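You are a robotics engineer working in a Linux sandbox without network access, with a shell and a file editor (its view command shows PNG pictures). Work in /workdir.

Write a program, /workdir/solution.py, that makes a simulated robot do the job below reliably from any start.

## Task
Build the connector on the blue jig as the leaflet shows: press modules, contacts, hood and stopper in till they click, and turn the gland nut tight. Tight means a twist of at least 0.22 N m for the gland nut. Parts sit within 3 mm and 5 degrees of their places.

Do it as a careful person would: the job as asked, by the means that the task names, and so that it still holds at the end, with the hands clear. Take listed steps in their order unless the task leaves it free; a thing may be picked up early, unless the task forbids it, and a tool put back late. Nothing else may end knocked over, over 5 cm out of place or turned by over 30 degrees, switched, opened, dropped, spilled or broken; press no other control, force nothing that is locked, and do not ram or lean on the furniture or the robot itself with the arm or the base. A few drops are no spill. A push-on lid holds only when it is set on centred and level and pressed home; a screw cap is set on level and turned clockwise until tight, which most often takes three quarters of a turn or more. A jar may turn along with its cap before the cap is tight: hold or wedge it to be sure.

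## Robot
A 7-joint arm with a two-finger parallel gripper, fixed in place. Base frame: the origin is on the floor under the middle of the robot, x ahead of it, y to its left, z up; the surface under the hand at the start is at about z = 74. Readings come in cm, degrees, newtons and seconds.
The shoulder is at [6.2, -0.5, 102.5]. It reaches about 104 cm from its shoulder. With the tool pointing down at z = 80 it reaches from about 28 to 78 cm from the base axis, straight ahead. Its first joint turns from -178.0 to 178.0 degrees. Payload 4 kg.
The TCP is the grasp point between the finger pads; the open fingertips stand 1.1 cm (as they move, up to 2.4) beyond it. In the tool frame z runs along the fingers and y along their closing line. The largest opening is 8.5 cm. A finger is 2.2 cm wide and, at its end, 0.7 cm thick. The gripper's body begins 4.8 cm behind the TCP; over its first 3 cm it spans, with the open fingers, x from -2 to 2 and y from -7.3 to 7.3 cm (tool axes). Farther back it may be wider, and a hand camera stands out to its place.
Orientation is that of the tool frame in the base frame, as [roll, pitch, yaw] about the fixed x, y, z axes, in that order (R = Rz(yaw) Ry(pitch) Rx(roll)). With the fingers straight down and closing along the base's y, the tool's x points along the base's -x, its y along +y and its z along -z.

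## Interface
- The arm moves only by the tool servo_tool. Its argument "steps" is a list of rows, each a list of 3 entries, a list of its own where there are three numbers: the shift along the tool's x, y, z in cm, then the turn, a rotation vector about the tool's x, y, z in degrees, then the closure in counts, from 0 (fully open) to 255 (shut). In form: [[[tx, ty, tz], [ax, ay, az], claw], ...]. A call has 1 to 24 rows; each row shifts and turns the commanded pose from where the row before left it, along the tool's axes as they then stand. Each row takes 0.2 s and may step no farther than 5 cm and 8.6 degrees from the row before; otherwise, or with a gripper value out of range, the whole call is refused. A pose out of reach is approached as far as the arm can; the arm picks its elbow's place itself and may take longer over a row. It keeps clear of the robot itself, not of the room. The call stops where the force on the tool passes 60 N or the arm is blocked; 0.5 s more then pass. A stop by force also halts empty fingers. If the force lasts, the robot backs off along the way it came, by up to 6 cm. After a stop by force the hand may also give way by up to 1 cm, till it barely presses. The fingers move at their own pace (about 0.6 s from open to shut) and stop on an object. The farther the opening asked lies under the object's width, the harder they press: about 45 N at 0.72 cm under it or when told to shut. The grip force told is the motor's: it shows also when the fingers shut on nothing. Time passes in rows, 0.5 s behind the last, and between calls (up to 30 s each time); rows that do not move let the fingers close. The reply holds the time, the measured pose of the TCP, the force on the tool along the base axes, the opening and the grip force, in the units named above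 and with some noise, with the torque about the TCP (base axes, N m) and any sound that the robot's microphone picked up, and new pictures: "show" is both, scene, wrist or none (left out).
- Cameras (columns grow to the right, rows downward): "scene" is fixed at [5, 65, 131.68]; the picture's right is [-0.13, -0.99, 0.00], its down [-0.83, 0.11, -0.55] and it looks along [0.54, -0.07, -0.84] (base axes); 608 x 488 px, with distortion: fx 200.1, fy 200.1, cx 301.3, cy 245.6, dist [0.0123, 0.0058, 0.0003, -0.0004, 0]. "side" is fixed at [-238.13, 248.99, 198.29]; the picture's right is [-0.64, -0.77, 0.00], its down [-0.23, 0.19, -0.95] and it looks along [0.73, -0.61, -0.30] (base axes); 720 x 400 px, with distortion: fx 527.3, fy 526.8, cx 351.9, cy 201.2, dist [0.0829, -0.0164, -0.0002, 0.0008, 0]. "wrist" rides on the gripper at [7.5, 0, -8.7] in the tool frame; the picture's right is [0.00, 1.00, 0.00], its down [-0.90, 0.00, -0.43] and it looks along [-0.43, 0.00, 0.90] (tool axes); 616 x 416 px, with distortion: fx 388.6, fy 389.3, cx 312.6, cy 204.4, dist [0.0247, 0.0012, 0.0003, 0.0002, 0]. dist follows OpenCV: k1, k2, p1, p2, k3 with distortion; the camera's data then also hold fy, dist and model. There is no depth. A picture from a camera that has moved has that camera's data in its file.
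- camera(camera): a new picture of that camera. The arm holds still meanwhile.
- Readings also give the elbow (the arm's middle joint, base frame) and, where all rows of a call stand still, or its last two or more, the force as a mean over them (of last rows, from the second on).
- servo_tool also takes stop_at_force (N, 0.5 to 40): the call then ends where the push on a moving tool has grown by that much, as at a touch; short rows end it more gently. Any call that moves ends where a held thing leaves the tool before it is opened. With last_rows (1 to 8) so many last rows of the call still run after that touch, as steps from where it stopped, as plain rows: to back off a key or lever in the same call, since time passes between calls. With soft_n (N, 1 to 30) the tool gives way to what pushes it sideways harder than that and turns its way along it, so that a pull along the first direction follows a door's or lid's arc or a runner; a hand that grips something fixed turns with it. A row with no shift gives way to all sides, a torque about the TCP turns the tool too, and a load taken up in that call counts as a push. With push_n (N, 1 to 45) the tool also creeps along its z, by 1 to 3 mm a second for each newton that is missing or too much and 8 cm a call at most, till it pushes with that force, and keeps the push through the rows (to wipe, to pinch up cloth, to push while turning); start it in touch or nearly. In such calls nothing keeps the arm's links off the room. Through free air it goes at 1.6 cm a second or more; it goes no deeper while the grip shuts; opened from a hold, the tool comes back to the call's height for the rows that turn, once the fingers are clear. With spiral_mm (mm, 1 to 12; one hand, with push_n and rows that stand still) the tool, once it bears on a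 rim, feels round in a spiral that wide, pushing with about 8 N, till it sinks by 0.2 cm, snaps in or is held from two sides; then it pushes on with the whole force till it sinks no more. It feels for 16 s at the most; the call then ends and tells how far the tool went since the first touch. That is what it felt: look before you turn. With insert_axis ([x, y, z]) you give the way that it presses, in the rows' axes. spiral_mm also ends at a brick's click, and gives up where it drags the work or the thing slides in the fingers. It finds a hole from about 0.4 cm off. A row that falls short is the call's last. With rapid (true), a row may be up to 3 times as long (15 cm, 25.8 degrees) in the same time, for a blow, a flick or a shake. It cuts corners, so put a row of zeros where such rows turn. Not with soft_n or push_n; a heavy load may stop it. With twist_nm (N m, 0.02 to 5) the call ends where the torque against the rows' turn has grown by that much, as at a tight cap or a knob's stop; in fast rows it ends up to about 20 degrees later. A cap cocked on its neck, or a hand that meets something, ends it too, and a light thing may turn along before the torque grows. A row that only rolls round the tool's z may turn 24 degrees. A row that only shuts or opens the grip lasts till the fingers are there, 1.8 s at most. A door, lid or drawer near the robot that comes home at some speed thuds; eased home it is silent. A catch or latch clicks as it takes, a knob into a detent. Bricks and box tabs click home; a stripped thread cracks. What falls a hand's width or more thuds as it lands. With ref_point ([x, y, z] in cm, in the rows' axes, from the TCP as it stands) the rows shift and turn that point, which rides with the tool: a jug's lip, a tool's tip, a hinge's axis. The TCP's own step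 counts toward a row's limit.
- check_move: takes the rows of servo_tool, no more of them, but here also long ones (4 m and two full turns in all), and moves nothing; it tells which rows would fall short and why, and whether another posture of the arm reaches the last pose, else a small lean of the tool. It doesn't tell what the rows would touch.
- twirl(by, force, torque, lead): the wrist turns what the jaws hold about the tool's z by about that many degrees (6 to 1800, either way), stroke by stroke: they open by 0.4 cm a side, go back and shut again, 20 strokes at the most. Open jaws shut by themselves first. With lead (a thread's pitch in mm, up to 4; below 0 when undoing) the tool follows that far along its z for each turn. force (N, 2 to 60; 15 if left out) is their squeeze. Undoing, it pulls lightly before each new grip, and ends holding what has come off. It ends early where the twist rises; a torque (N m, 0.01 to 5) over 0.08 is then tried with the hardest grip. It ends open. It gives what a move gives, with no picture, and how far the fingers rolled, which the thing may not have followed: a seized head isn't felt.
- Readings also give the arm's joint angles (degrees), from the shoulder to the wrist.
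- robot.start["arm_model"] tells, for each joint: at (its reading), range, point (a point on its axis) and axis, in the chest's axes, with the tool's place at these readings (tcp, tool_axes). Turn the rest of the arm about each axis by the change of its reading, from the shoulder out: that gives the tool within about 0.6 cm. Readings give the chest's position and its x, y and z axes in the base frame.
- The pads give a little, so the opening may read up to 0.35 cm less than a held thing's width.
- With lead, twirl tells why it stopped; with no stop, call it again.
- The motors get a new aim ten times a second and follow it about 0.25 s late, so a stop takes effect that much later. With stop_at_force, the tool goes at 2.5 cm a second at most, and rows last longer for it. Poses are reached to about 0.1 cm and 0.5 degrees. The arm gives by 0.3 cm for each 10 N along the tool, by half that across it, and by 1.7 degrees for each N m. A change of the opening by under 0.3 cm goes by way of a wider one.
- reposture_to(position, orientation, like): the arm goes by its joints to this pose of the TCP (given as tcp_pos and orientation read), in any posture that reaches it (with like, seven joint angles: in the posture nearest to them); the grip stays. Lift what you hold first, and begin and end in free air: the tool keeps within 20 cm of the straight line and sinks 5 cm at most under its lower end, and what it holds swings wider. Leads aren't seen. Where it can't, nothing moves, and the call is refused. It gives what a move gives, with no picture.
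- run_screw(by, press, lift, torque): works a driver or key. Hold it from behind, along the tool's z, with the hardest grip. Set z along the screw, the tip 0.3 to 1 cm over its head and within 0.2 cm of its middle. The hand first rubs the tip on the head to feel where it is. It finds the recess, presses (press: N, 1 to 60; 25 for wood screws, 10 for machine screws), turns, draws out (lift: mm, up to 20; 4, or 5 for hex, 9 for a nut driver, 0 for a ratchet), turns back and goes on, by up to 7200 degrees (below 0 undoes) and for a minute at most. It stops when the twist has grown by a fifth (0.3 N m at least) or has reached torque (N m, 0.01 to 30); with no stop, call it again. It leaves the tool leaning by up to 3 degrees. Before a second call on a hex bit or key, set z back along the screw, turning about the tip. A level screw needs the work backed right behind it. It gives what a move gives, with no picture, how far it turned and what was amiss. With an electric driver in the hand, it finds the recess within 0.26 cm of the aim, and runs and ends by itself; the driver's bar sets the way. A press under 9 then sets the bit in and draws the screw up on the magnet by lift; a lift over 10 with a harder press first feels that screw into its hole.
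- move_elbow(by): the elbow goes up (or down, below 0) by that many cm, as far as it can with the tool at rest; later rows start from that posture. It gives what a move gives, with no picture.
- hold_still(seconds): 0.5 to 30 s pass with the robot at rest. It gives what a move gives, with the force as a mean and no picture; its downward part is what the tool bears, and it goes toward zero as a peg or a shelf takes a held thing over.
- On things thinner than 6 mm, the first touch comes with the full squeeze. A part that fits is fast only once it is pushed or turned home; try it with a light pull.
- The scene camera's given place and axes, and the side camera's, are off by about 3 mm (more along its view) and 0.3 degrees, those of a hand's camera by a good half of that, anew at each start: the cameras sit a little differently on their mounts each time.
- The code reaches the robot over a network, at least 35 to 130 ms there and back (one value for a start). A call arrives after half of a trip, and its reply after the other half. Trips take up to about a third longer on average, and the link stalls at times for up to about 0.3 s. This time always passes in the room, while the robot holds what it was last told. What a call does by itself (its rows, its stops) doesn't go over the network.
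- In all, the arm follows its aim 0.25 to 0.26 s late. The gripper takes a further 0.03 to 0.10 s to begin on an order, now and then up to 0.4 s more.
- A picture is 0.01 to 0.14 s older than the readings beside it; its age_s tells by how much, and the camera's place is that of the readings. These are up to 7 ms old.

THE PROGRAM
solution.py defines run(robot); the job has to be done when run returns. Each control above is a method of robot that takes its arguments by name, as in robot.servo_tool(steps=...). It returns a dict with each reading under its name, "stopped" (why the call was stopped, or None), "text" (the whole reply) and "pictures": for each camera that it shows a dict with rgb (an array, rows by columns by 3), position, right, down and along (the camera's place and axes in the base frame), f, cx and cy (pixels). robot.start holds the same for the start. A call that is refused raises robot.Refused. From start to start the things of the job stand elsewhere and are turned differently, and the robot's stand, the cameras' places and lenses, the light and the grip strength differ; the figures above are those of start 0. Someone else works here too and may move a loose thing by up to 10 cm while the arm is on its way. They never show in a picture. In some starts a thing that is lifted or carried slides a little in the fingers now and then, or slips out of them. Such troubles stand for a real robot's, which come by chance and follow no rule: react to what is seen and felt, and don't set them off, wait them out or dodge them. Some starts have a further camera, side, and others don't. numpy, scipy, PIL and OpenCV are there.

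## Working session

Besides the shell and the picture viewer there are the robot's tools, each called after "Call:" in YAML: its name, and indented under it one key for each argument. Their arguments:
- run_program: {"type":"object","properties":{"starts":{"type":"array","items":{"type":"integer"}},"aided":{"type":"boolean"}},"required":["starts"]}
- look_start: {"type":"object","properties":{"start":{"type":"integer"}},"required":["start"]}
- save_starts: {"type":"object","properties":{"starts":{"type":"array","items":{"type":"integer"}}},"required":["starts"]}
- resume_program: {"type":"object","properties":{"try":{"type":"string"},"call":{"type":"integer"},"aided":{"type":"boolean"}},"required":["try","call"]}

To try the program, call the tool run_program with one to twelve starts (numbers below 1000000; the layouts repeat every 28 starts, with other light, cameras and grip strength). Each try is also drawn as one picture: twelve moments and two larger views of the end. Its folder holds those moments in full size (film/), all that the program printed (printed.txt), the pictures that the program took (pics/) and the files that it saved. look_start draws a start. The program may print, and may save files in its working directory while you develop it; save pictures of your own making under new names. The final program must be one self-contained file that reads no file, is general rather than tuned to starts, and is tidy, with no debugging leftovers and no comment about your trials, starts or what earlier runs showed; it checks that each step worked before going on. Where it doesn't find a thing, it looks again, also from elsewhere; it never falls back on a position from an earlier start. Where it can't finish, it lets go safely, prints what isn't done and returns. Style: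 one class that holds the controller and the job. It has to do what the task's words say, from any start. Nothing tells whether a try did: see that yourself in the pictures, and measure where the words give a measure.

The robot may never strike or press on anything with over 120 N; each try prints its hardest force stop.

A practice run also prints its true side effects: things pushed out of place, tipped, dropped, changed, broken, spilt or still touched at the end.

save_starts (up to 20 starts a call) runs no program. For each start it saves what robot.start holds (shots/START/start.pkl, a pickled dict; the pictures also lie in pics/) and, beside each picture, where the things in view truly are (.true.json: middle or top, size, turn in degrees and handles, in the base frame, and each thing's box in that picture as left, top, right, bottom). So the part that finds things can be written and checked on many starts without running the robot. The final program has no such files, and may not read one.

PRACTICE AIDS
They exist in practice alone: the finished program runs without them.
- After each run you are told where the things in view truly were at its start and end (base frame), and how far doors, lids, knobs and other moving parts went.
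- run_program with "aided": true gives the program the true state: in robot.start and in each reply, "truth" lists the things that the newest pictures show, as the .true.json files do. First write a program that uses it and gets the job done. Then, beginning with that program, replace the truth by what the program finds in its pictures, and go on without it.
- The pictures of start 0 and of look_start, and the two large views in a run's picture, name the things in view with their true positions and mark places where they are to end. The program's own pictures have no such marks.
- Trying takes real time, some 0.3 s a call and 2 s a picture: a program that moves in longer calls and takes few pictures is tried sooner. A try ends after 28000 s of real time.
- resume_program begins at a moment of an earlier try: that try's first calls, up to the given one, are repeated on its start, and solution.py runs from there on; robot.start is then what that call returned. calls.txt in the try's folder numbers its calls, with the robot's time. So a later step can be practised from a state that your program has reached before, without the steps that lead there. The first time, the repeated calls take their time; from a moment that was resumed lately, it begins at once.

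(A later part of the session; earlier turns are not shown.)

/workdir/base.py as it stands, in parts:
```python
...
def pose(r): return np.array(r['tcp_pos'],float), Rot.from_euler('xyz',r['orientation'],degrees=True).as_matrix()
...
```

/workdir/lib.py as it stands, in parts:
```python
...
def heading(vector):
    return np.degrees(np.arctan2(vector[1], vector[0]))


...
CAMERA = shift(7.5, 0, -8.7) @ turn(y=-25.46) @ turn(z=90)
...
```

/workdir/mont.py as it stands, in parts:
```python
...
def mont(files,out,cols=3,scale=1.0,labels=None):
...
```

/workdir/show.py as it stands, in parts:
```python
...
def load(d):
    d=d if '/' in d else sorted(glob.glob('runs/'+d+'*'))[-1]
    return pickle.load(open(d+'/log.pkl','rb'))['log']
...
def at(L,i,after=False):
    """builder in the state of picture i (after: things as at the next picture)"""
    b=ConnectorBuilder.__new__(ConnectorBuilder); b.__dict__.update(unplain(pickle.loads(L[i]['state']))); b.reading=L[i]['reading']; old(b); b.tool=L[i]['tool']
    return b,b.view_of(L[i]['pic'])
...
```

```bash
cd /workdir && cat src/p0_head.py
```

```text
"""Builds the modular connector on its jig, as the leaflet shows.

All seeing is done with the wrist camera: parts are found by colour and outline and then fitted to the
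edges in the pictures. Lengths are in cm, angles in degrees, poses are 4 x 4 matrices in the base frame.
"""
from collections import namedtuple
from itertools import permutations, product
from types import SimpleNamespace

import cv2
import numpy as np
from scipy.spatial.transform import Rotation

# A prism is an upright rounded rectangle: middle x, y, half sizes a, b, corner radius, foot and top.
Prism = namedtuple("Prism", "x y a b r z0 z1")
# An outline is what a prism draws in a picture. side: 1 for a body, -1 for an opening in one.
# dark: 1 where the prism is darker than what is round it, -1 where lighter. bevel: radius of its edges.
Outline = namedtuple("Outline", "prism side dark bevel", defaults=(1, 0, 0.0))
# A kind of thing: colour, solids, outlines, spots that show the colour, heights over the table at which
# it may stand, the turn after which it looks the same (0: round), and the grid on which it is sought.
Kind = namedtuple("Kind", "colour solids outlines spots levels period step")
# A way to hold a part: its width there, the lowest the fingertips may be on it, the tool's turns about it,
# the most that the tool may lean, the place on the part, how far the pads may be rolled off its faces,
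# and whether the pads are on the two ends of a part that lies on its side.
Hold = namedtuple("Hold", "width low yaws lean at rolls by_ends",
                  defaults=(180, (0, 0), (0, 10, -10, 18, -18), False))
# How a part goes in: its holds (the best first) when it stands, when it lies askew, and to move it out of a
# tight spot; how far over its seat it may first touch, and from how far over it it stands by itself; whether
# it clicks; its turns on the seat.
Fitting = namedtuple("Fitting", "holds side_holds spare_holds mouth stands clicks yaws")


def box(a, b, z0, z1, x=0.0, y=0.0, r=0.0):
    return Prism(x, y, a, b, r, z0, z1)


def disc(r, z0, z1, x=0.0, y=0.0):
    return Prism(x, y, r, r, r, z0, z1)


def grid(xs, ys, z):
    return np.array([(x, y, z) for x in xs for y in ys], float)


def ring(r, z):
    turns = np.arange(8) * np.pi / 4
    return np.c_[r * np.cos(turns), r * np.sin(turns), np.full(8, z)]


def spare_holds(length, widths, depth, yaws, lean=0):
    """Holds on a part that lies on its side: near its foot, near its top, and with the pads on its two ends."""
    return [Hold(widths[0], -1.2, yaws), Hold(widths[1], length - 1, yaws),
            *(Hold(length, -depth, yaws, lean, (aside, 0), (0,), True) for aside in (0, 0.8, -0.8))]


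def module(colour):
    holes = [Outline(disc(0.32, 4.55, 4.55, y=y), dark=1) for y in (-HOLE_Y, HOLE_Y)]
    return Kind(colour, [box(1.42, 1.82, 0, 4.6)], [Outline(box(1.42, 1.82, 0, 4.6), bevel=0.04)] + holes,
                grid((-1, 1), (-1.4, -0.5, 0.5, 1.4), 4.6), (BLOCK_TOP, 0), 180, 0.2)


BLOCK_TOP, RAIL_TOP, JIG_TOP = 2.7, 2.2, 1.4
PIN_X, CELL_PITCH, HOLE_Y, CONTACT_PITCH = 8.1, 3.09, 0.9, 5.2
COLOURS = ("orange", "white", "blue", "green")
KINDS = {
    "jig": Kind("blue",
                [box(10, 4.5, 0, 1.4), box(6, 0.47, 1.4, 1.7, y=-3.87),
                 disc(0.4, 1.4, 2.8, -PIN_X), disc(0.4, 1.4, 2.8, PIN_X)],
                [Outline(box(10, 4.5, 0, 1.4), bevel=0.1), Outline(box(6, 0.47, 1.7, 1.7, y=-3.87))],
                np.r_[grid((-9, -5, -2, 2, 5, 9), (3.7,), 1.4), grid((-9, -7.5, 7.5, 9), (-3.7, -2.2, 2.2), 1.4)],
                (0,), 360, 0.4),
    "housing": Kind("grey",
                    [box(6.9, 2.7, 0, 2.4, r=0.6), box(6.48, 2.18, 2.4, 3.8), box(9.3, 1.3, 0, 0.5)],
                    [Outline(box(6.19, 1.86, 3.75, 3.75), dark=1),
                     Outline(box(6.9, 2.7, 0, 2.4, r=0.6), bevel=0.1), Outline(box(9.3, 1.3, 0, 0.5))]
                    + [Outline(disc(0.44, 0.5, 0.5, x)) for x in (-PIN_X, PIN_X)],
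                    grid((-6, -3, 0, 3, 6), (-2, 2), 3.8), (RAIL_TOP, 0, 0.7, JIG_TOP), 180, 0.3),
    "gasket": Kind("black",
                   [box(7, 0.28, 0, 0.7, y=y) for y in (-2.52, 2.52)]
                   + [box(0.25, 2.8, 0, 0.7, x) for x in (-6.77, 6.77)],
                   [Outline(box(7.03, 2.81, 0, 0.7, r=0.7), dark=1, bevel=0.15),
                    Outline(box(6.53, 2.25, 0, 0.7, r=0.2), side=-1, dark=-1, bevel=0.15)],
                   np.r_[grid((-6, -3, 0, 3, 6), (-2.53, 2.53), 0.6), grid((-6.78, 6.78), (-1, 1), 0.6)],
                   (RAIL_TOP, 0), 180, 0.25),
    "hood": Kind("grey", [box(6.9, 2.65, 0, 6.3, r=0.6), disc(1.25, 6.3, 8.05)],
                 [Outline(box(6.9, 2.65, 0, 6.3, r=0.6), bevel=0.3), Outline(disc(0.89, 8.0, 8.0), dark=1),
                  Outline(disc(1.25, 6.3, 8.05))],
                 grid((-6, -4.5, -3, 3, 4.5, 6), (-2, 0, 2), 6.3), (RAIL_TOP, 0, 0.7), 180, 0.35),
    "contact": Kind("gold", [disc(0.5, 2.2, 4.4), disc(0.27, 0, 2.2)],
                    [Outline(disc(0.5, 2.2, 4.4), bevel=0.08), Outline(disc(0.335, 4.4, 4.4), dark=1),
                     Outline(disc(0.27, 0, 2.2))],
                    np.r_[ring(0.43, 4.38), ring(0.5, 3.8), ring(0.5, 3.0)], (BLOCK_TOP - 2.2,), 0, 0.12),
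    "grommet": Kind("black", [disc(0.85, 0, 2.7)], [Outline(disc(0.85, 0, 2.7), dark=1, bevel=0.08)],
                    ring(0.6, 2.7), (BLOCK_TOP, 0), 0, 0.15),
    "nut": Kind("grey", [disc(1.65, 0, 2.6)],
                [Outline(disc(1.62, 0, 2.6), bevel=0.1), Outline(disc(0.5, 2.52, 2.52), dark=1)],
                ring(1.1, 2.6), (BLOCK_TOP, 0), 0, 0.15),
    "stopper": Kind("red", [disc(0.88, 1.55, 2.6), disc(0.39, 0, 1.55)],
                    [Outline(disc(0.88, 1.55, 2.6), bevel=0.1), Outline(disc(0.39, 0, 1.55))],
                    ring(0.3, 2.6), (0, BLOCK_TOP - 1.55, BLOCK_TOP), 0, 0.15),
    "block": Kind("wood", [box(10.5, 10.5, 0, BLOCK_TOP)], [Outline(box(10.5, 10.5, 0, BLOCK_TOP), bevel=0.1)],
                  grid((-9.5, -5, 0, 5, 9.5), (-9.5, -5, 0, 5, 9.5), BLOCK_TOP), (0,), 90, 0.5),
    "rest": Kind("wood", [box(10.5, 11.8, 0, 1)] + [box(0.6, 11.8, 1, RAIL_TOP, x) for x in (-4, 4)],
                 [Outline(box(10.5, 11.8, 0, 1), bevel=0.05)],
                 grid((-9.8, -5, 0, 5, 9.8), (-11, -4.3, 4.3, 11), 1), (0,), 180, 0.5),
    **{colour: module(colour) for colour in COLOURS},
}
# The leaflet's own frame lies in its sheet, with the origin in the middle of the bottom edge.
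SHEET_WIDTH, SHEET_HEIGHT, SHEET_SLOPE = 42.0, 29.7, 59.4
KINDS["leaflet"] = Kind("paper", [box(SHEET_WIDTH / 2, 1.9, -min(1.73 * y + 1.5, 23 - 0.58 * y), 0, y=y)
                                  for y in np.linspace(1.9, SHEET_HEIGHT - 1.9, 8)],
                        [Outline(box(SHEET_WIDTH / 2, SHEET_HEIGHT / 2, 0, 0, y=SHEET_HEIGHT / 2), dark=-1)],
                        grid(np.linspace(-19.5, 19.5, 8), (0.4, 5, 11, 17, 23, 28.5), 0), (1.0,), 360, 0.8)

MODULE_SPOTS = ((13.5, 23.7), (14.5, 23.3), (15.5, 22.9), (16.5, 22.5))  # in the leaflet's fourth picture

ENDS, SIDES, ROUND = (0, 180), (90, 270), range(0, 360, 15)
LEANS, MOST_SLANT = (0, 8, -8, 16, -16, 24, -24, 31, -31, 38, -38, 45, -45), 56
GASKET_PINCHES = [Hold(0.65, 0.35, ENDS, 30, at, range(-70, 71, 10)) for at in product((0, -4, 4), (-2.52, 2.52))]
HOOD_NECK = Hold(2.5, 6.5, ROUND, rolls=(0,))
FITTINGS = {
    "housing": Fitting([Hold(5.4, 0.6, ENDS), Hold(0.15, 1.1, SIDES, 8), Hold(4.36, 2.55, ENDS)],
                       [Hold(0.15, 2.45, SIDES, 50)], [], 1.4, 0.3, False, (0,)),
    "gasket": Fitting([Hold(5.62, -0.7, ENDS), Hold(5.62, 0.2, ENDS)], [Hold(5.62, 0.0, ENDS), *GASKET_PINCHES], [],
                      1.4, 0.8, False, ENDS),
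    "contact": Fitting([Hold(1.0, 2.45, ROUND), Hold(1.0, 3.2, ROUND)], [Hold(1.0, 1.85, ROUND)],
                       spare_holds(4.4, (0.54, 1.0), -0.1, ROUND), 2.2, 1.0, True, ROUND),
    "hood": Fitting([Hold(5.3, 3.0, ENDS), Hold(5.3, 4.2, ENDS), HOOD_NECK], [HOOD_NECK, Hold(5.3, 3.0, ENDS, 54)], [],
                    2.1, 0.3, True, ENDS),
    "grommet": Fitting([Hold(1.7, 0.9, ROUND), Hold(1.7, 1.8, ROUND)], [Hold(1.7, 0.8, ROUND)],
                       spare_holds(2.7, (1.7, 1.7), 0, ROUND), 1.6, 0.95, False, ROUND),
    "nut": Fitting([Hold(3.45, 0.4, ROUND)], [Hold(3.45, 0.3, ROUND)], spare_holds(2.6, (3.45, 3.45), 0.5, ROUND),
                   1.6, 0.25, False, ROUND),
    "stopper": Fitting([Hold(1.8, 1.1, ROUND), Hold(1.8, 1.7, ROUND)], [Hold(1.8, 0.85, ROUND)],
                       spare_holds(2.6, (0.78, 1.8), 0, ROUND), 1.55, 0.8, True, ROUND),
    **{colour: Fitting([Hold(3.64, 2.2, ENDS), Hold(2.84, 2.8, SIDES), Hold(3.64, 3.4, ENDS)],
                       [Hold(3.64, 2.4, ENDS), Hold(2.84, 2.6, SIDES)],
                       spare_holds(4.6, (3.64, 3.64), 0.5, ENDS, 27) + spare_holds(4.6, (2.84, 2.84), 0.5, SIDES, 27),
                       3.2, 2.1, True, ENDS) for colour in COLOURS},
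}
LIFT = 3.5
# How a part may have slid down between the pads and swung, the least first.
SLIDES = sorted(product(np.arange(0, 2.5, 0.4), range(-42, 43, 7)), key=lambda slide: slide[0] + abs(slide[1]) / 12)
NUT_TRAVEL, NUT_TWIST = 0.6, 0.3  # down its thread, and in N m

# Colours as ranges of hue, saturation, and brightness next to the table's.
SHADES = {
    "yellow": ((40, 75), (0.22, 0.6), (0, 9)), "table": ((41, 60), (0.28, 0.55), (0, 9)),
    "wood": ((18, 40), (0.28, 0.6), (0.25, 9)), "orange": ((10, 32), (0.58, 1), (0.4, 9)),
    "gold": ((24, 45), (0.54, 1), (0.2, 9)),
    "red": ((-20, 12), (0.5, 1), (0.3, 9)), "green": ((105, 170), (0.3, 1), (0.2, 9)),
    "blue": ((205, 250), (0.33, 1), (0.2, 9)), "grey": ((-999, 999), (0, 0.3), (0.38, 9)),
    "white": ((-999, 999), (0, 0.2), (0.7, 9)), "paper": ((-999, 999), (0, 0.2), (0.6, 9)),
    "black": ((-999, 999), (0, 0.45), (0, 0.45)),
}
GOLD_SHARE = 0.7  # the rest of a contact glints
TABLE_TINT = np.array([1.0, 0.926, 0.61])


def shift(x=0.0, y=0.0, z=0.0):
    pose = np.eye(4)
    pose[:3, 3] = x, y, z
    return pose


def turn(x=0.0, y=0.0, z=0.0):
    """The pose that turns by a rotation vector."""
    pose = np.eye(4)
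    pose[:3, :3] = cv2.Rodrigues(np.radians([x, y, z]))[0]
    return pose


def turn_of(pose):
    return Rotation.from_matrix(pose[:3, :3]).as_rotvec(degrees=True)


def nudge(six):
    return shift(*six[:3]) @ turn(*six[3:])


def carry(pose, points):
    return points @ pose[:3, :3].T + pose[:3, 3]


def heading(vector):
    return np.degrees(np.arctan2(vector[1], vector[0]))


def wrap(angle, period=360):
    return (angle + period / 2) % period - period / 2


def unit(vectors):
    return vectors / np.maximum(np.linalg.norm(vectors, axis=-1, keepdims=True), 1e-9)


def apart(a, b):
    return np.linalg.norm(a[:3, 3] - b[:3, 3])


def distance(prism, points):
    """Signed distance of points, given in the prism's frame, from its surface."""
    u = np.abs(points[..., 0] - prism.x) - prism.a + prism.r
    v = np.abs(points[..., 1] - prism.y) - prism.b + prism.r
    flat = np.hypot(np.maximum(u, 0), np.maximum(v, 0)) + np.minimum(np.maximum(u, v), 0) - prism.r
    high = np.maximum(prism.z0 - points[..., 2], points[..., 2] - prism.z1)
    return np.hypot(np.maximum(flat, 0), np.maximum(high, 0)) + np.minimum(np.maximum(flat, high), 0)


def corners(prism):
    return np.array(list(product((prism.x - prism.a, prism.x + prism.a), (prism.y - prism.b, prism.y + prism.b),
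                                 (prism.z0, prism.z1))))


def hull(prism):
    """Points that span a prism."""
    if prism.a != prism.r:
        return corners(prism)
    rim = border(prism, 0.3)[0]
    return np.r_[rim + (0, 0, prism.z0), rim + (0, 0, prism.z1)]


def border(prism, gap):
    """Points round a prism, about gap apart and at height 0, with their outward normals."""
    a, b, r = prism.a - prism.r, prism.b - prism.r, prism.r
    if a + b < 1e-6:
        turns = np.linspace(0, 2 * np.pi, int(np.clip(9 * r / gap, 12, 28)), endpoint=False)
        normals = np.c_[np.cos(turns), np.sin(turns), 0 * turns]
        return r * normals + (prism.x, prism.y, 0), normals
    points, normals = [], []
    for sign in (-1, 1):
        for half, across, (i, j) in ((a, prism.b, (0, 1)), (b, prism.a, (1, 0))):
            count = int(np.clip(2 * half / gap, 3, 22))
            side, normal = np.zeros((2, count, 3))
            side[:, i] = ((np.arange(count) + 0.5) * 2 / count - 1) * half
            side[:, j], normal[:, j] = sign * across, sign
            points.append(side)
            normals.append(normal)
    return np.concatenate(points) + (prism.x, prism.y, 0), np.concatenate(normals)


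def top(kind):
    return max(prism.z1 for prism in kind.solids)


def is_big(kind):
    return kind.spots.max() > 5


def is_upright(pose):
    return pose[2, 2] > 0.87


def flanks(kind):
    """Points on the sides of a kind."""
    return np.concatenate([border(prism, 1.5)[0] + (0, 0, prism.z0 + part * (prism.z1 - prism.z0))
                           for prism in kind.solids for part in (0.2, 0.8)])


def skin(kind):
    """Points along the upper and lower edges of a kind."""
    return np.concatenate([border(prism, 1.0)[0] + (0, 0, z) for prism in kind.solids for z in (prism.z0, prism.z1)])


def toppled(kind):
    """The pose in which a kind lies on its long side, and the kind of boxes that it then looks like from above."""
    pose = turn(x=90) @ shift(z=-top(kind) / 2)
    pose[2, 3] = -carry(pose, skin(kind))[:, 2].min()
    boxes = []
    for prism in kind.solids:
        points = carry(pose, corners(prism))
        middle, half = points.mean(0), np.ptp(points, axis=0) / 2
        boxes.append(box(*half[:2], 0, middle[2] + half[2] - 0.7 * prism.r, *middle[:2]))
    spots = [grid(np.linspace(-0.5, 0.5, 3) * p.a + p.x, np.linspace(-0.6, 0.6, 3) * p.b + p.y, p.z1) for p in boxes]
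    return pose, kind._replace(outlines=[Outline(p) for p in boxes], spots=np.concatenate(spots), period=360)


def attitudes(kind):
    """Poses of a kind, turned every way about its middle."""
    return [turn(z=bearing) @ turn(y=tilt) @ turn(z=spin) @ shift(z=-top(kind) / 2)
            for tilt in range(0, 181, 18)
            for bearing in np.linspace(0, 360, 1 + int(19.9 * np.sin(np.radians(tilt))), endpoint=False)
            for spin in np.arange(0, kind.period or 1, 22.5)]


def joined(kind, part, seat):
    """A kind with a part added at a seat."""
    def moved(prism):
        return prism._replace(x=prism.x + seat[0], y=prism.y + seat[1], z0=prism.z0 + seat[2], z1=prism.z1 + seat[2])
    return kind._replace(solids=kind.solids + [moved(prism) for prism in part.solids],
                         outlines=kind.outlines + [o._replace(prism=moved(o.prism)) for o in part.outlines])


def lookalikes(colour):
    """The colours of other things that may pass for a colour."""
    return ("paper", "grey", "white") if colour in ("grey", "white") else ("paper", colour)


def sort_of(name):
    return name.split()[0]


def fingertip(opening):
    """How far the fingertips stand beyond the TCP."""
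    return np.sqrt(5.715 ** 2 - (opening / 2 - 0.6) ** 2) - 3.32


inverse = np.linalg.inv
UP = np.array([0, 0, 1.0])
DOWN = np.diag([1.0, -1, -1, 1])
CAMERA = shift(7.5, 0, -8.7) @ turn(y=-25.46) @ turn(z=90)
MAST_AZIMUTH = 84.0  # farther left, a raised arm meets the robot's own mast


class Trouble(Exception):
    """A step did not work out."""


class Defeat(Exception):
    """A step did not work out, try as the robot might."""


class ConnectorBuilder:
    """The controller and the job."""

    def __init__(self, robot):
        self.robot = robot
        self.arm = robot.start["arm_model"]
        self.chest = shift(*robot.start["chest position"])
        self.chest[:3, :3] = np.array(robot.start["chest axes"]).T
        self.shoulder = carry(self.chest, np.array(self.arm["point"][0]))
        self.mount = CAMERA
        self.balance = np.ones(3)
        self.table_z = 74.0
        self.table = None
        self.room = []
        self.things = {}
        self.kinds = dict(KINDS)
        self.fitted = []  # the parts that are home, with their seats
        self.astray = set()  # parts that may have fallen
        self.misses = []  # grasps that did not work
        self.second_look = False  # whether the part last taken up may yet be taken to stand in its place
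        self.turns = 0  # how often the housing was turned round
        self.held = None
        self.claw = 0
        self.clicked = False
        self.take(robot.start)
```

```bash
cd /workdir && ls runs/040_start99 && cat runs/040_start99/printed.txt && tail -75 runs/040_start99/calls.txt | cut -c1-260
```

```text
calls.txt
film
film.png
pics
printed.txt
solution.py
Trouble: the gasket is not home
Trouble: the fingers touched something beside the stopper
Trouble: the fingers did not shut on the stopper
Trouble: no place to put the stopper down
Trouble: no place to put the stopper down
Trouble: no place to put the stopper down
Trouble: no place to put the stopper down
Trouble: no place to put the stopper down
Trouble: no place to put the stopper down
Giving up: the step fails again and again. Not fitted: stopper
417 887.5 s servo_tool
418 889.9 s move_elbow
419 890.0 s camera
420 891.9 s servo_tool
421 892.0 s camera
422 895.0 s servo_tool
423 897.2 s move_elbow
424 897.3 s camera
425 900.0 s servo_tool
426 900.1 s camera
427 903.0 s servo_tool
428 903.1 s camera
429 912.2 s servo_tool
430 912.4 s camera
431 915.4 s servo_tool
432 915.5 s camera
433 919.1 s servo_tool
434 919.2 s camera
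435 930.8 s servo_tool
436 930.9 s camera
437 932.9 s servo_tool
438 934.9 s servo_tool
439 936.7 s servo_tool
440 940.5 s servo_tool
441 940.6 s camera
442 942.9 s servo_tool
443 943.0 s camera
444 946.1 s servo_tool
445 946.2 s camera
446 953.5 s servo_tool
447 953.6 s camera
448 956.0 s servo_tool
449 956.1 s camera
450 959.0 s servo_tool
451 959.1 s camera
452 969.5 s servo_tool
453 969.6 s camera
454 971.2 s servo_tool
455 972.9 s servo_tool
456 973.9 s servo_tool
457 975.7 s servo_tool
458 979.8 s servo_tool
459 979.9 s camera
460 982.1 s servo_tool
461 982.2 s camera
462 985.1 s servo_tool
463 985.2 s camera
464 994.6 s servo_tool
465 994.7 s camera
466 997.3 s servo_tool
467 997.4 s camera
468 1000.3 s servo_tool
469 1000.4 s camera
470 1008.8 s servo_tool
471 1008.9 s camera
472 1010.6 s servo_tool
473 1012.7 s servo_tool
474 1013.5 s servo_tool
475 1014.5 s servo_tool
476 1015.7 s servo_tool
477 1024.9 s servo_tool
478 1033.7 s servo_tool
479 1040.3 s servo_tool
480 1047.7 s servo_tool
481 1054.7 s servo_tool
482 1062.3 s servo_tool
483 1071.3 s servo_tool
484 1079.0 s servo_tool
485 1086.4 s servo_tool
486 1087.2 s servo_tool
487 1094.0 s servo_tool
488 1099.4 s servo_tool
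489 1105.0 s servo_tool
490 1106.0 s servo_tool
491 1108.1 s servo_tool
```

```bash
cd /workdir && cat show.py | head -80; echo ------; cat t50.py | head -60; echo -----; cat dev_p.py; echo -----; cat dev_d.py; echo ----; cat dev_s.py; echo ---; cat build.sh final_tail.py; ls runs | tail -60 | tr '\n' ' '
```

```text
import sys,glob,pickle,cv2,os,types
import numpy as np
exec(open('/workdir/lib.py').read()); exec(open('/workdir/dev.py').read())
from mont import mont
def load(d):
    d=d if '/' in d else sorted(glob.glob('runs/'+d+'*'))[-1]
    return pickle.load(open(d+'/log.pkl','rb'))['log']
def old(b):
    if not hasattr(b,'astray'): b.astray=set(); b.fitted=[]; b.turns=0
    b.misses=[]; b.kinds={**KINDS,'jig':b.kinds['jig']}
    for n,t in b.things.items():
        if n!='jig': t.kind=KINDS[sort_of(n)]
    if b.held and not hasattr(b.held,'askew'): b.held.askew=abs(getattr(b.held,'lean',0))>40; b.held.lost=False; b.held.lean=getattr(b.held,'lean',0)
    if b.held and not hasattr(b.held,"awkward"): b.held.awkward=b.held.tight=False
def at(L,i,after=False):
    """builder in the state of picture i (after: things as at the next picture)"""
    b=ConnectorBuilder.__new__(ConnectorBuilder); b.__dict__.update(unplain(pickle.loads(L[i]['state']))); b.reading=L[i]['reading']; old(b); b.tool=L[i]['tool']
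    return b,b.view_of(L[i]['pic'])
def draw(b,view,S=1,things=None):
    im=cv2.resize(view.picture['rgb'][...,::-1],None,fx=S,fy=S,interpolation=cv2.INTER_CUBIC)
    T=[(t.kind,t.pose,view.free) for t in b.things.values()] if things is None else things
    if b.held and things is None: T.append((b.held.kind,view.tool@b.held.grip,view.past_fingers))
    for k,p,m in T:
        P=b.contour(view,k,p); ok=b.in_sight(view,P[0]+.06*P[2],[(q,x.solids) for x,q,_ in T],m)
        for q in b.project(view,P[0][ok]): cv2.circle(im,(int(round((q[0]+.5)*S-.5)),int(round((q[1]+.5)*S-.5))),1,(255,0,255),-1)
    return im
if __name__=='__main__':
    L=load(sys.argv[1]); f=sys.argv[2:]; raw='raw' in f
    sel=[i for i,l in enumerate(L) if any((x.isdigit() and int(x)==i) or (not x.isdigit() and x in l['tag']) for x in f)]
    n=len(sel); cols=1 if n==1 else 2 if n<=4 else 3; S=2.4 if n==1 else 1.5 if n<=4 else 1
    mont([draw(*at(L,i),S,[] if raw else None) for i in sel],'tmp/a.png',cols,1,[f"{i} {L[i]['tag']}" for i in sel])
------
from show import *
import json,re,collections
def pic(b,f,opening):
    j=json.load(open(f[:-4]+'.json')); j['rgb']=cv2.imread(f)[...,::-1].copy()
    E=np.eye(4); E[:3,:3]=np.array([j['right'],j['down'],j['along']]).T; E[:3,3]=j['position']
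    b.tool=E@inverse(CAMERA); b.reading={'grip_width':opening}; return b.view_of(j)
if __name__=='__main__':
  L=load('runs/034_start59'); i=[k for k,l in enumerate(L) if l['tag'].startswith('stopper')][0]
  b,v=at(L,i); b.mount=CAMERA
  fit=b.fit
  def f(*a,**k):
      b.last=fit(*a,**k); return b.last
  b.fit=f
  for n,w in ((441,8.5),(443,8.5),(445,3.2),(451,3.2),(456,3.2),(465,3.2),(467,8.5),(469,3.2),(479,3.2),(486,3.2),(494,3.2),(497,8.5),(499,3.2),(507,3.2)):
    v=pic(b,f'runs/038_start87/pics/{n}_wrist.png',w)
    if w>8: r=b.find([v],'stopper',b.middle('stopper'),14); print(n,'find',r,b.things['stopper'].score.round(2),b.things['stopper'].pose[:3,3].round(1))
    else:
        r=b.track('stopper',[v]); t=b.things['stopper']; m=fit([v],[(t.kind,t.pose)],np.zeros(6),b.bodies(['stopper']),(2,)).match; print(n,'track',r,m.round(2),t.pose[:3,3].round(1))
  S=collections.defaultdict(list); F=collections.defaultdict(list)
  for d in glob.glob('runs/03[2-7]_*'):
    T=open(d+'/trace.txt').read()
    for n,m,rest in re.findall(r'hover<pick\n track (\w+)[ \d]* True m(\S+)(.*)',T):
        if 'tilt 0.0' in rest: S[n if n not in COLOURS else 'module'].append(float(m))
    for n,m,rest in re.findall(r'looks\n find (\w+)[ \d]* True (\S+)(.*)',T):
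        if 'tilt 0.0' in rest: F[n].append(float(m))
  for n,m in S.items(): print('track',n,len(m),np.sort(m)[:7],np.median(m))
  for n,m in F.items(): print('find',n,len(m),np.sort(m)[:7],np.median(m))
-----
CAP=1100
PLAN={3:([0,14,15,16,17],{'stopper':[('tilt',0,40,0)]}),
 4:([0,14,15,16,17],{'stopper':[('tilt',0,45,0)]}),
 7:([0,14,15],{'grommet':[('tilt',0,50,0)]}),
 8:([0,14,15],{'grommet':[('tilt',0,50,0)]}),
 9:([0,14,15,16],{'nut':[('tilt',0,55,0)]}),
 12:([0,1,2,3],{'white':[('tilt',0,50,0)]}),
}
OFF={3:(0,0),4:(4,-3),7:(0,0),8:(-5,3),9:(0.5,0),12:(3,3)}
-----
class Drop(Dev):
    def steps(s,order):
        S=super().steps(order); return [S[k] for k in s.subset]
    def drop(s,mode,seat):
        s.note(f' INJECT {mode}')
        if mode[0]=='hover':
            st=s.plan_setting(s.held,seat); s.travel(s.things['jig'].pose@shift(*mode[1:])@inverse(s.things['jig'].pose)@s.seated(seat,st.yaw))
        if mode[0]=='seat':
            st=s.plan_setting(s.held,seat); h=max(FITTINGS[sort_of(s.held.name)].mouth,top(s.kinds['jig'])-seat[2])+2.5
            s.travel(s.things['jig'].pose@shift(*mode[1:],h)@inverse(s.things['jig'].pose)@s.seated(seat,st.yaw))
        if mode[0]=='invert': s.invert=1
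        if mode[0] in('tilt','invert'):
            base=s.free_place()
            for yaw in (0,45,-45,90,-90,135,-135,180):
                p=base@turn(z=yaw)@turn(*mode[1:]); p=shift(z=0.8-s.height(p))@p
                if s.solve(p) is not None and s.clearance([shift(z=3)@p],s.held.hold.width+3,load=s.held)>2.5: break
            else: s.note(' no tilt pose'); p=shift(z=6)@base
            s.travel(p)
        if mode[0]=='foot':
            Lf=s.things['leaflet'].pose; n=unit(np.cross(Lf[:3,0],UP)); ok=False
            for dx in (0,-5,5,-10,10,-14,14):
              for sl in (45,38,52):
                for yaw in (mode[2]+20,-mode[2]-20,mode[2]+45,-mode[2]-45):
                    p=shift(*(Lf[:3,3]+dx*Lf[:3,0]+3.2*n))@turn(z=heading(-n)+yaw)@turn(y=-sl)@DOWN; p=shift(z=1.0-s.height(p))@p
                    if not ok and s.solve(p) is not None and s.clearance([p],s.held.hold.width+2.5,load=s.held)>0.2: ok=True; goal=p
            if ok: s.travel(shift(z=3)@goal); s.line(goal)
            else: s.note(' no foot pose')
        s.open_to(min(8.5,s.held.hold.width+2.5)); s.send([s.tool]*3); s.reading['grip_width']=0.0
        raise Trouble('injected drop')
    def grasps(s,name,askew,tight):
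        G=super().grasps(name,askew,tight)
        return [g for g in G if abs(g.lean)>=126] if askew and getattr(s,'invert',0) else G
    def put_down(s):
        if getattr(s,'invert',0):
            s.invert=0; s.note(' INJECT invert'); h=s.held; f=shift(z=top(h.kind))@turn(x=180); h.grip=h.grip@f; h.taken=h.taken@f; h.lean=45
            s.check_hold=lambda:None; super().put_down(); del s.check_hold
        else: super().put_down()
    def press(s,name,*a):
        r=super().press(name,*a)
        if name in ('hood','stopper') and abs(r)<0.4 and len(s.subset)<18: s.clicked=True
        return r
    def do_step(s,*a):
        if s.reading['time']>CAP: raise Defeat('time cap')
        super().do_step(*a)
    def bring(s,seat):
        q=s.inject.get(sort_of(s.held.name),[])
        if q:
            m=q.pop(0)
            if m: s.drop(m,seat)
        return super().bring(seat)
def run(robot):
    d=Drop(robot); d.subset,d.inject=PLAN[start_no(robot)]; print(d.subset,d.inject)
    try:
        d.build(); d.check('end'); d.tag='end'; d.looks('jig')
    except Exception:
        traceback.print_exc(limit=-3)
    finally: d.save()
----
class Silent(Drop):
    def drop(s,mode,seat):
        s.silent=(s.held.name,OFF[s.no]); super().drop(mode,seat)
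    def back_off(s,put_down):
        super().back_off(put_down)
        if getattr(s,'silent',None):
            n,o=s.silent; s.silent=None; p=s.things[n].pose; s.things[n].pose=shift(p[0,3]+o[0],p[1,3]+o[1],s.table_z); s.astray.discard(n); s.second_look=False
def run(robot):
    d=Silent(robot); d.no=start_no(robot); d.subset,d.inject=PLAN[d.no]; print(d.subset,d.inject)
    try:
        d.build(); d.check('end')
    except Exception:
        traceback.print_exc(limit=-3)
    finally: d.save()
---
#!/bin/bash
# build.sh [dev tail file]
cd /workdir; cat src/p0_head.py src/p1_see.py src/p2_move.py $(ls src/p3_job.py 2>/dev/null) > lib.py; cat lib.py $1 > solution.py


def run(robot):
    ConnectorBuilder(robot).build()
034_start72 034_start73 034_start76 034_start79 035_start61 035_start62 035_start66 035_start69 035_start71 035_start74 035_start75 035_start77 035_start80 035_start81 035_start82 035_start83 036_start10 036_start15 036_start17 036_start5 036_start6 036_start9 037_start11 037_start15 037_start17 037_start33 037_start5 037_start6 037_start61 037_start81 038_start84 038_start85 038_start86 038_start87 038_start88 038_start89 038_start90 038_start91 038_start92 038_start93 038_start94 038_start95 039_start12 039_start3 039_start4 039_start7 039_start8 039_start9 040_start100 040_start101 040_start102 040_start103 040_start104 040_start105 040_start106 040_start107 040_start96 040_start97 040_start98 040_start99 
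```

```bash
cd /workdir && export OMP_NUM_THREADS=1 OPENBLAS_NUM_THREADS=1 && cat > t60.py <<'EOF'
from t50 import *
import time
L=load('runs/035_start71'); i=[k for k,l in enumerate(L) if l['tag'].startswith('stopper')][0]
b,v=at(L,i)
print('shoulder',b.shoulder,'table',b.table[:3,3],heading(b.table[:3,0]),b.table_size)
for n,t in b.things.items(): print(n,t.pose[:3,3].round(1))
b.mount=CAMERA
D='runs/040_start99/pics/'
print(sorted(os.listdir(D))[-60:])
EOF
python t60.py; cat src/p1_see.py | grep -n "def "
```

```text
shoulder [ 5.99  0.   89.63] table [35.36500549 42.625      73.99820259] 45.0 [ 45.25482941 100.76270294]
leaflet [36.8 43.9 75. ]
jig [28.5 34.4 74. ]
rest [60.8 18.5 74. ]
block [ 9.2 62.2 74. ]
stopper [ 4.5 77.  74. ]
['350_wrist.json', '350_wrist.png', '352_wrist.json', '352_wrist.png', '360_wrist.json', '360_wrist.png', '369_wrist.json', '369_wrist.png', '380_wrist.json', '380_wrist.png', '390_wrist.json', '390_wrist.png', '462_wrist.json', '462_wrist.png', '465_wrist.json', '465_wrist.png', '467_wrist.json', '467_wrist.png', '470_wrist.json', '470_wrist.png', '472_wrist.json', '472_wrist.png', '474_wrist.json', '474_wrist.png', '477_wrist.json', '477_wrist.png', '479_wrist.json', '479_wrist.png', '481_wrist.json', '481_wrist.png', '483_wrist.json', '483_wrist.png', '488_wrist.json', '488_wrist.png', '490_wrist.json', '490_wrist.png', '492_wrist.json', '492_wrist.png', '494_wrist.json', '494_wrist.png', '496_wrist.json', '496_wrist.png', '498_wrist.json', '498_wrist.png', '501_wrist.json', '501_wrist.png', '507_wrist.json', '507_wrist.png', '509_wrist.json', '509_wrist.png', '511_wrist.json', '511_wrist.png', '513_wrist.json', '513_wrist.png', '515_wrist.json', '515_wrist.png', '517_wrist.json', '517_wrist.png', '519_wrist.json', '519_wrist.png']
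3:    def snap(self):
8:    def view_of(self, picture):
22:    def fingers(opening, pad=0.0):
31:    def eye(self, view):
34:    def project(self, view, points, eye=None):
46:    def free_mask(self, view, bodies):
55:    def shade(self, view, colour, level=None):
68:    def lookup(image, pixels):
76:    def bodies(self, without=()):
80:    def gap(bodies, points, reach=6.0):
93:    def in_sight(self, view, points, bodies, mask):
100:    def contour(self, view, kind, pose):
127:    def edges(self, view, parts, others, span, mask):
159:    def fit(self, views, parts, spread, others, spans=(8, 5, 3, 2), tolerance=0.08, in_hand=False, mount_spread=None,
173:        def motion(values):
176:        def misses(values, back):
202:    def scale(self, view, pose):
206:    def colour_share(self, views, kind, pose, others):
216:    def flattened(self, views, masks, kind, points):
232:    def guesses(self, views, masks, kind, turns, low, high, count):
243:        def share(points, channels):
267:    def floor(self, name, points, reach=0.0):
276:    def known_parts(self, name):
282:    def candidates(self, views, name, low, high, fallen):
306:    def evidence(self, view, name):
314:    def tumbled(self, views, name, low, high):
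335:    def silhouettes(self, views, maps, kind, point):
362:    def find(self, views, name, around=None, radius=120.0, fallen=False):
387:    def showing(self, views, kind, pose):
392:    def refine(self, views, name, pose, others):
404:    def laid_flat(self, kind, pose, others):
414:    def refine_fallen(self, views, name, pose, others):
419:        def settle(start, spread=(1, 1, 1, 15, 15, 15), spans=(13, 10, 8, 5, 3, 2)):
424:        def likelihood(fitted):
```

```bash
cd /workdir && sed -n 200,451p src/p1_see.py
```

```text
                               share=max(e.share for e in found), change=state[:6])

    def scale(self, view, pose):
        """Pixels per cm at a pose."""
        return view.picture["f"] / apart(self.eye(view), pose)

    def colour_share(self, views, kind, pose, others):
        """The share of a thing's visible spots that have its colour."""
        spots = carry(pose, kind.spots if is_upright(pose) or kind.colour == "paper" else flanks(kind))
        hits = [self.lookup(self.shade(view, kind.colour), self.project(view, spots))
                [self.in_sight(view, spots, others + [(pose, kind.solids)], view.free)] for view in views]
        hits = np.concatenate(hits)
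        return min(hits.mean() / (GOLD_SHARE if kind.colour == "gold" else 1), 1) if len(hits) else 0.0

    # ---------------------------------------------------------------- finding

    def flattened(self, views, masks, kind, points):
        """Maps over a level grid of points: in how many views each is in sight, has the kind's colour,
        and lies on an edge, the last for four directions."""
        maps = np.zeros((6, *points.shape[:2]), np.float32)
        for view, mask in zip(views, masks):
            pixels = self.project(view, points).astype(np.float32)
            seen = cv2.remap(np.uint8(mask), pixels, None, cv2.INTER_NEAREST)
            if seen.any():
                flat = cv2.remap(view.image, pixels, None, cv2.INTER_LINEAR) / np.float32(0.25 * view.level)
                maps[0] += seen
                maps[1] += seen * cv2.remap(np.uint8(self.shade(view, kind.colour)), pixels, None, cv2.INTER_NEAREST)
                for k, way in enumerate(np.array([(1, 0), (1, 1), (0, 1), (-1, 1)])):
                    change = np.roll(flat, way, (0, 1)) - np.roll(flat, -way, (0, 1))
                    maps[2 + k] += seen * np.minimum(np.sqrt(np.einsum("ijk,ijk->ij", change, change)), 1)
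        return maps

    def guesses(self, views, masks, kind, turns, low, high, count):
        """The best few poses for a kind, by its colour and top outlines, between two corners on the table."""
        rims = [(*border(o.prism, 1.5), o.prism.z1) for o in kind.outlines[:5]
                if o.prism.z1 >= kind.spots[0, 2] - 1.5]
        rim = np.concatenate([points + (0, 0, z) for points, _, z in rims])
        normals = np.concatenate([normals for _, normals, _ in rims])
        margin = int(np.linalg.norm(np.r_[rim, kind.spots][:, :2], axis=1).max() / kind.step) + 2
        rows, columns = np.maximum((high - low)[:2] // kind.step, 1).astype(int)
        cells = np.mgrid[-margin:rows + margin, -margin:columns + margin, 0:1][..., 0].transpose(1, 2, 0)
        layers = {}

        def share(points, channels):
            hits, tries = np.zeros((2, rows, columns), np.float32)
            for (i, j), z, channel in zip(np.rint(points[:, :2] / kind.step).astype(int) + margin,
                                          points[:, 2].round(1), channels):
                if z not in layers:
                    sheet = carry(self.table, low + cells * kind.step + z * UP)
                    layers[z] = self.flattened(views, masks, kind, sheet)
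                tries += layers[z][0, i:i + rows, j:j + columns]
                hits += layers[z][channel, i:i + rows, j:j + columns]
            return hits / np.maximum(tries + 0.15 * len(points), 0.8 * len(points))

        score, which = np.zeros((rows, columns), np.float32), np.zeros((rows, columns), int)
        for index, pose in enumerate(turns):
            ways = np.rint(heading(pose[:3, :3] @ normals.T) / 45).astype(int) % 4
            new = share(carry(pose, kind.spots), [1] * len(kind.spots)) * share(carry(pose, rim), 2 + ways)
            which[new > score] = index
            score = np.maximum(score, new)
        best = []
        while len(best) < count and score.max() > 0.08:
            i, j = np.unravel_index(score.argmax(), score.shape)
            best.append((score[i, j], self.table @ shift(*low + np.array([i, j, 0]) * kind.step) @ turns[which[i, j]]))
            score[max(i - 5, 0):i + 6, max(j - 5, 0):j + 6] = 0
        return best

    def floor(self, name, points, reach=0.0):
        """The height over the table of the highest stand within reach of each point."""
        heights = np.zeros(points.shape[:-1])
        for stand in {"block", "rest", "jig"} & set(self.things) - {name}:
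            local = carry(inverse(self.things[stand].pose), points) * (1, 1, 0) + UP
            for prism in self.things[stand].kind.solids:
                heights = np.maximum(heights, prism.z1 * (distance(prism._replace(z0=0, z1=2), local) < reach))
        return heights

    def known_parts(self, name):
        """All that is known but this thing, with the assembly part by part, as (kind, pose), the lowest first."""
        parts = [(other, thing.pose) for other, thing in self.things.items() if other != name]
        parts += [(other, self.things["jig"].pose @ shift(*seat)) for other, seat in self.fitted if name != "jig"]
        return sorted(((KINDS[sort_of(other)], pose) for other, pose in parts), key=lambda part: part[1][2, 3])

    def candidates(self, views, name, low, high, fallen):
        """Rough poses for a thing that rests level between two corners on the table, with their scores."""
        kind = self.kinds[sort_of(name)]
        rivals = [(pose, other.solids) for other, pose in self.known_parts(name)
                  if other.colour in lookalikes(kind.colour) or kind.colour == "wood"]
        masks = [view.free & self.free_mask(view, rivals) for view in views]
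        lies = [(np.eye(4), kind, kind.levels)]
        if fallen:
            area = carry(self.table, grid(*(np.arange(a, b, 1.0) for a, b in zip(low, high)), 0))
            levels, counts = np.unique(self.floor(name, area), return_counts=True)
            levels = {0, *levels[counts > 14]}
            lies = [(np.eye(4), kind, levels | set(kind.levels)), (*toppled(kind), levels)][:1 + (name != "gasket")]
        found = []
        for lie, look, levels in lies:
            step = np.degrees(1.5 * kind.step / np.linalg.norm(look.spots[:, :2], axis=1).max())
            turns = [turn(z=yaw) for yaw in np.arange(0, look.period or 1, step)]
            if name == "leaflet":
                turns = [turn(z=yaw) @ turn(x=SHEET_SLOPE) for yaw in range(-120, -59, 2)]
            for level in levels:
                for rough, pose in self.guesses(views, masks, look, turns, np.r_[low, level], np.r_[high, level], 3):
                    stands = abs(self.floor(name, pose[:3, 3], 3.5 * is_big(kind)) - level) < 0.8
                    found.append((rough * (1.0 if stands else 0.7), pose @ lie))
        return sorted(found, key=lambda guess: -guess[0])[:8 if fallen else 4]

    def evidence(self, view, name):
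        """A map of a picture: 1 for a part's colour where nothing known accounts for it, below 0 for other colours."""
        colour = KINDS[sort_of(name)].colour
        alike = np.zeros(view.free.shape)
        for other, pose in self.known_parts(name):
            alike[~self.free_mask(view, [(pose, other.solids)])] = other.colour in lookalikes(colour)
        return np.float32(view.free * np.where(self.shade(view, colour), 1 - alike, -0.4))

    def tumbled(self, views, name, low, high):
        """Rough poses for a small part that may lie any way on anything, by its silhouettes, with their scores."""
        kind, maps = KINDS[sort_of(name)], [self.evidence(view, name) for view in views]
        spans = [np.arange(a, b, 0.4) for a, b in zip((*low, 0.4), (*high, top(self.kinds["jig"]) + 7))]
        points = carry(self.table, np.stack(np.meshgrid(*spans), -1).reshape(-1, 3))
        middle, size = shift(*points.mean(0)), max(prism.a for prism in kind.solids)
        density = sum(self.lookup(cv2.GaussianBlur(shown, (0, 0), 0.5 * size * self.scale(view, middle)) * view.free,
                                  self.project(view, points)) for view, shown in zip(views, maps))
        points, density = points[density > 0.25], density[density > 0.25]
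        if not len(points):
            return []
        density[self.gap(self.room + self.bodies([name]), points) > 0.7 * top(kind)] = 0
        density[self.gap(self.room + self.bodies([name, "jig"]), points) < -0.3] = 0
        found = []
        for _ in range(4):
            if density.max() > 0:
                point = points[density.argmax()]
                found += self.silhouettes(views, maps, kind, point)
                density[np.linalg.norm(points - point, axis=1) < top(kind)] = 0
        return sorted(found, key=lambda guess: -guess[0])[:8]

    def silhouettes(self, views, maps, kind, point):
        """The few poses of a kind near a point whose silhouettes best cover the evidence, with their scores."""
        line = np.linspace(-0.4, 0.4, 13) * top(kind)
        places = point + np.concatenate([grid(line, line, z) for z in line])
        poses, hulls = attitudes(kind), [hull(prism) for prism in kind.solids]
        scores = np.zeros((len(poses), len(places)))
        for view, shown in zip(views, maps):
            middle, scale = self.project(view, point), self.scale(view, shift(*point))
            if self.lookup(view.free, middle):
                half = int(0.5 * scale * top(kind)) + 2
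                patch = cv2.getRectSubPix(shown, (8 * half, 8 * half), tuple(middle))
                patch = cv2.resize(patch, None, fx=0.5, fy=0.5, interpolation=cv2.INTER_AREA) / scale ** 2
                pixels = (self.project(view, places) - middle) / 2 + half
                for score, pose in zip(scores, poses):
                    shape = np.zeros((2 * half, 2 * half), np.float32)
                    for points in hulls:
                        drawn = (self.project(view, point + carry(pose, points)) - middle) / 2 + half - 0.5
                        cv2.fillConvexPoly(shape, cv2.convexHull(np.int32(16 * drawn)), 1, shift=4)
                    score += self.lookup(cv2.matchTemplate(np.float32(patch), shape, cv2.TM_CCORR), pixels)
        best = []
        for k in np.argsort(-scores.max(1)):
            pose = shift(*places[scores[k].argmax()]) @ poses[k]
            likeness = [np.abs(np.diag(pose[:3, :3].T @ other[:3, :3]))[0 if kind.period else 2:] for _, other in best]
            if len(best) < 4 and scores[k].max() > 0 and all(cosines.min() < 0.9 for cosines in likeness):
                best.append((scores[k].max(), pose))
        return best

    def find(self, views, name, around=None, radius=120.0, fallen=False):
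        """Seeks a thing in views, all over the table or round a point, and notes it down if it is there."""
        kind, others = self.kinds[sort_of(name)], self.bodies([name])
        middle = np.zeros(2) if around is None else carry(inverse(self.table), around)[:2]
        bounds = np.maximum(middle - radius, -self.table_size / 2), np.minimum(middle + radius, self.table_size / 2)
        guesses = self.candidates(views, name, *bounds, fallen and is_big(kind))
        if fallen and not is_big(kind):
            guesses = self.tumbled(views, name, *bounds) + [(0, pose) for _, pose in guesses[:2]]
        best = None
        for rough, pose in guesses:
            if best and rough < 0.6 * guesses[0][0] and best.score > (0.75 if fallen else 0.5):
                break
            near = self.showing(views, kind, pose)
            pose, match = (self.refine_fallen if fallen else self.refine)(near, name, pose, others)
            score = match * self.colour_share(near, kind, pose, others) if near else 0
            merit = score if fallen else score ** 2 * rough
            if score > 0.4 and (not best or merit > best.merit):
                best = SimpleNamespace(kind=kind, pose=pose, score=score, merit=merit)
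        if best:
            along = self.things[name].pose[:3, 0] if name in self.things else -self.table[:3, 1]
            if kind.period == 180 and best.pose[:3, 0] @ along < 0:
                best.pose = best.pose @ turn(z=180)
            self.things[name] = best
        return bool(best)

    def showing(self, views, kind, pose):
        """The views that take in a good part of a thing."""
        spots = carry(pose, kind.spots)
        return [view for view in views if self.lookup(view.free, self.project(view, spots)).mean() > 0.3]

    def refine(self, views, name, pose, others):
        """Fits a thing that stands level; housing and hood may also lean on something."""
        kind = self.kinds[sort_of(name)]
        spread = (1, 1, 0, 0, 0, 10 if kind.period or not is_upright(pose) else 0)
        spans, tolerance = ((8, 5, 3, 2), 0.1) if kind.step < 0.5 else ((13, 8, 5, 4), 0.5 * kind.step)
        result = self.fit(views, [(kind, pose)], spread, others, spans, tolerance, frame=shift(*pose[:3, 3]))
        if name in ("housing", "hood") and len(views) > 1:
            leaning = self.fit(views, [(kind, pose)], (1, 1, 1, 8, 8, 10), others, (13, 10, 8, 6, 4, 3, 2), tolerance)
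            if leaning.match > result.match + 0.04 and np.linalg.norm(leaning.change[3:5]) > 1.5:
                result = leaning
        return result.motion @ pose, result.match

    def laid_flat(self, kind, pose, others):
        """A pose tipped onto the part's nearest face, and moved up or down onto what is close under it."""
        up, middle = pose[2, :3], carry(pose, UP * top(kind) / 2)
        face = up * (np.abs(up) == np.abs(up).max()) if kind.period or abs(up[2]) > 0.7 else up * (1, 1, 0)
        axis = np.cross(pose[:3, :3] @ unit(face), UP)
        pose = shift(*middle) @ turn(*unit(axis) * np.degrees(np.arcsin(np.linalg.norm(axis)))) @ shift(*-middle) @ pose
        rises = np.arange(-1.2, 1.2, 0.04)
        clear = self.gap(self.room + others, carry(pose, skin(kind)) + rises[:, None, None] * UP).min(1) > 0
        return shift(z=rises[clear.argmax()]) @ pose if clear.argmax() else pose

    def refine_fallen(self, views, name, pose, others):
        """Fits a part that may lie flat or lean on something, either end up. It has to rest on something."""
        kind = self.kinds[sort_of(name)]
        to_middle, points = shift(z=top(kind) / 2), np.r_[skin(kind), flanks(kind)]

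        def settle(start, spread=(1, 1, 1, 15, 15, 15), spans=(13, 10, 8, 5, 3, 2)):
            result = self.fit(views, [(kind, start)], spread, others, spans, 0.1, frame=start @ to_middle)
            result.pose = result.motion @ start
            return result

        def likelihood(fitted):
            floats = self.gap(self.room + others, carry(fitted, points)).min() > 0.4
            inner = carry(fitted, points[points[:, 2] > (0.7 * top(kind) if fitted[2, 2] > 0.98 else -1)])
            hollow = ["jig"] * (not is_big(kind) and len(self.fitted) > 0)
            sunk = min(self.gap(self.bodies([name, *hollow]), inner).min(),
                       self.gap(self.room, carry(fitted, points)).min()) < -0.4
            return 0.55 if floats or sunk else 1.0

        fits = [self.refine(views, name, pose if is_big(kind) else self.laid_flat(kind, pose, others), others)]
        across, middle = unit(np.cross(UP, pose[:3, 2]) + 0.01 * pose[:3, 0]), (pose @ to_middle)[:3, 3]
        for tilt in (0, 25, -25)[:(len(views) > 1) * (3 if is_big(kind) else 1)]:
            start = shift(*middle) @ turn(*tilt * across) @ shift(*-middle) @ pose
            start[2, 3] += carry(pose, points)[:, 2].min() - carry(start, points)[:, 2].min()
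            result = settle(start)
            fits.append((result.pose, result.match - 0.06))
        pose, match = max(fits, key=lambda fit: fit[1] * likelihood(fit[0]))
        if name in ("gasket", "grommet"):  # they have no upper end
            pose = pose @ shift(z=top(kind)) @ turn(x=180) if pose[2, 2] < 0 else pose
        elif len(views) > 1:
            head = kind.solids[0]
            flips = (top(kind), head.z0 + head.z1)[:1 + (name == "stopper")]
            ends = [settle(start, (0.2, 0.2, 0.2, 1, 1, 1), (4, 3, 2))
                    for start in (pose, *(pose @ shift(z=z) @ turn(x=180) for z in flips))]
            best = max(ends, key=lambda end: end.count * (end.match * likelihood(end.pose) - 0.35))
            if best is not ends[0]:
                pose, match = best.pose, best.match - 0.04
        return pose, match * likelihood(pose)
```

```bash
cd /workdir && export OMP_NUM_THREADS=1 OPENBLAS_NUM_THREADS=1 && cat > t61.py <<'EOF'
from t50 import *
import time
L=load('runs/035_start71'); i=[k for k,l in enumerate(L) if l['tag'].startswith('stopper')][0]
b,v=at(L,i)
b.mount=CAMERA
D='runs/040_start99/pics/'
ims=[];labs=[]
for n in (462,465,467,470,472,474,477,479,481,483,488,490,492,494,496,498,501,507,509,511,513,515,517,519):
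    j=json.load(open(D+f'{n}_wrist.json'))
    print(n,np.round(j['position'],1),np.round(j['along'],2))
    ims.append(cv2.imread(D+f'{n}_wrist.png')); labs.append(str(n))
mont(ims[:12],'tmp/a.png',3,1,labs[:12])
EOF
python t61.py
```

```text
462 [ 4.6 81.5 92. ] [-0.   -0.16 -0.99]
465 [ 4.8 77.5 98.5] [-0.  -0.1 -1. ]
467 [10.  79.5 98.3] [-0.01 -0.1  -1.  ]
470 [ 18.4  69.9 104.2] [-0.39  0.17 -0.9 ]
472 [  4.8  77.4 108.6] [-0.   -0.09 -1.  ]
474 [ -4.8  71.9 106.4] [ 0.38  0.13 -0.92]
477 [17.7 75.8 96.5] [-0.25  0.11 -0.96]
479 [11.  79.9 97.6] [-0.01 -0.09 -1.  ]
481 [ 4.  76.4 96.4] [ 0.38  0.1  -0.92]
483 [18.5 78.2 90. ] [-0.35  0.14 -0.92]
488 [ 19.9  73.2 104.6] [-0.25  0.1  -0.96]
490 [ 11.   78.9 106.8] [-0.01 -0.09 -1.  ]
492 [  1.   74.1 104.9] [ 0.38  0.1  -0.92]
494 [17.6 76.4 96.5] [-0.25  0.11 -0.96]
496 [10.9 80.4 97.7] [-0.01 -0.09 -1.  ]
498 [ 3.8 77.1 96.2] [ 0.38  0.09 -0.92]
501 [ 9.6 78.8 91.5] [ 0.06  0.1  -0.99]
507 [ 19.9  74.5 105. ] [-0.25  0.11 -0.96]
509 [ 11.2  80.3 107. ] [-0.01 -0.09 -1.  ]
511 [  1.   75.6 104.8] [ 0.38  0.1  -0.92]
513 [23.3 76.6 94.7] [-0.46  0.21 -0.86]
515 [14.1 83.7 97.7] [-0.01 -0.1  -1.  ]
517 [ 6.8 80.4 96.3] [ 0.38  0.08 -0.92]
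519 [14.6 81.9 91.4] [-0.06  0.11 -0.99]
```

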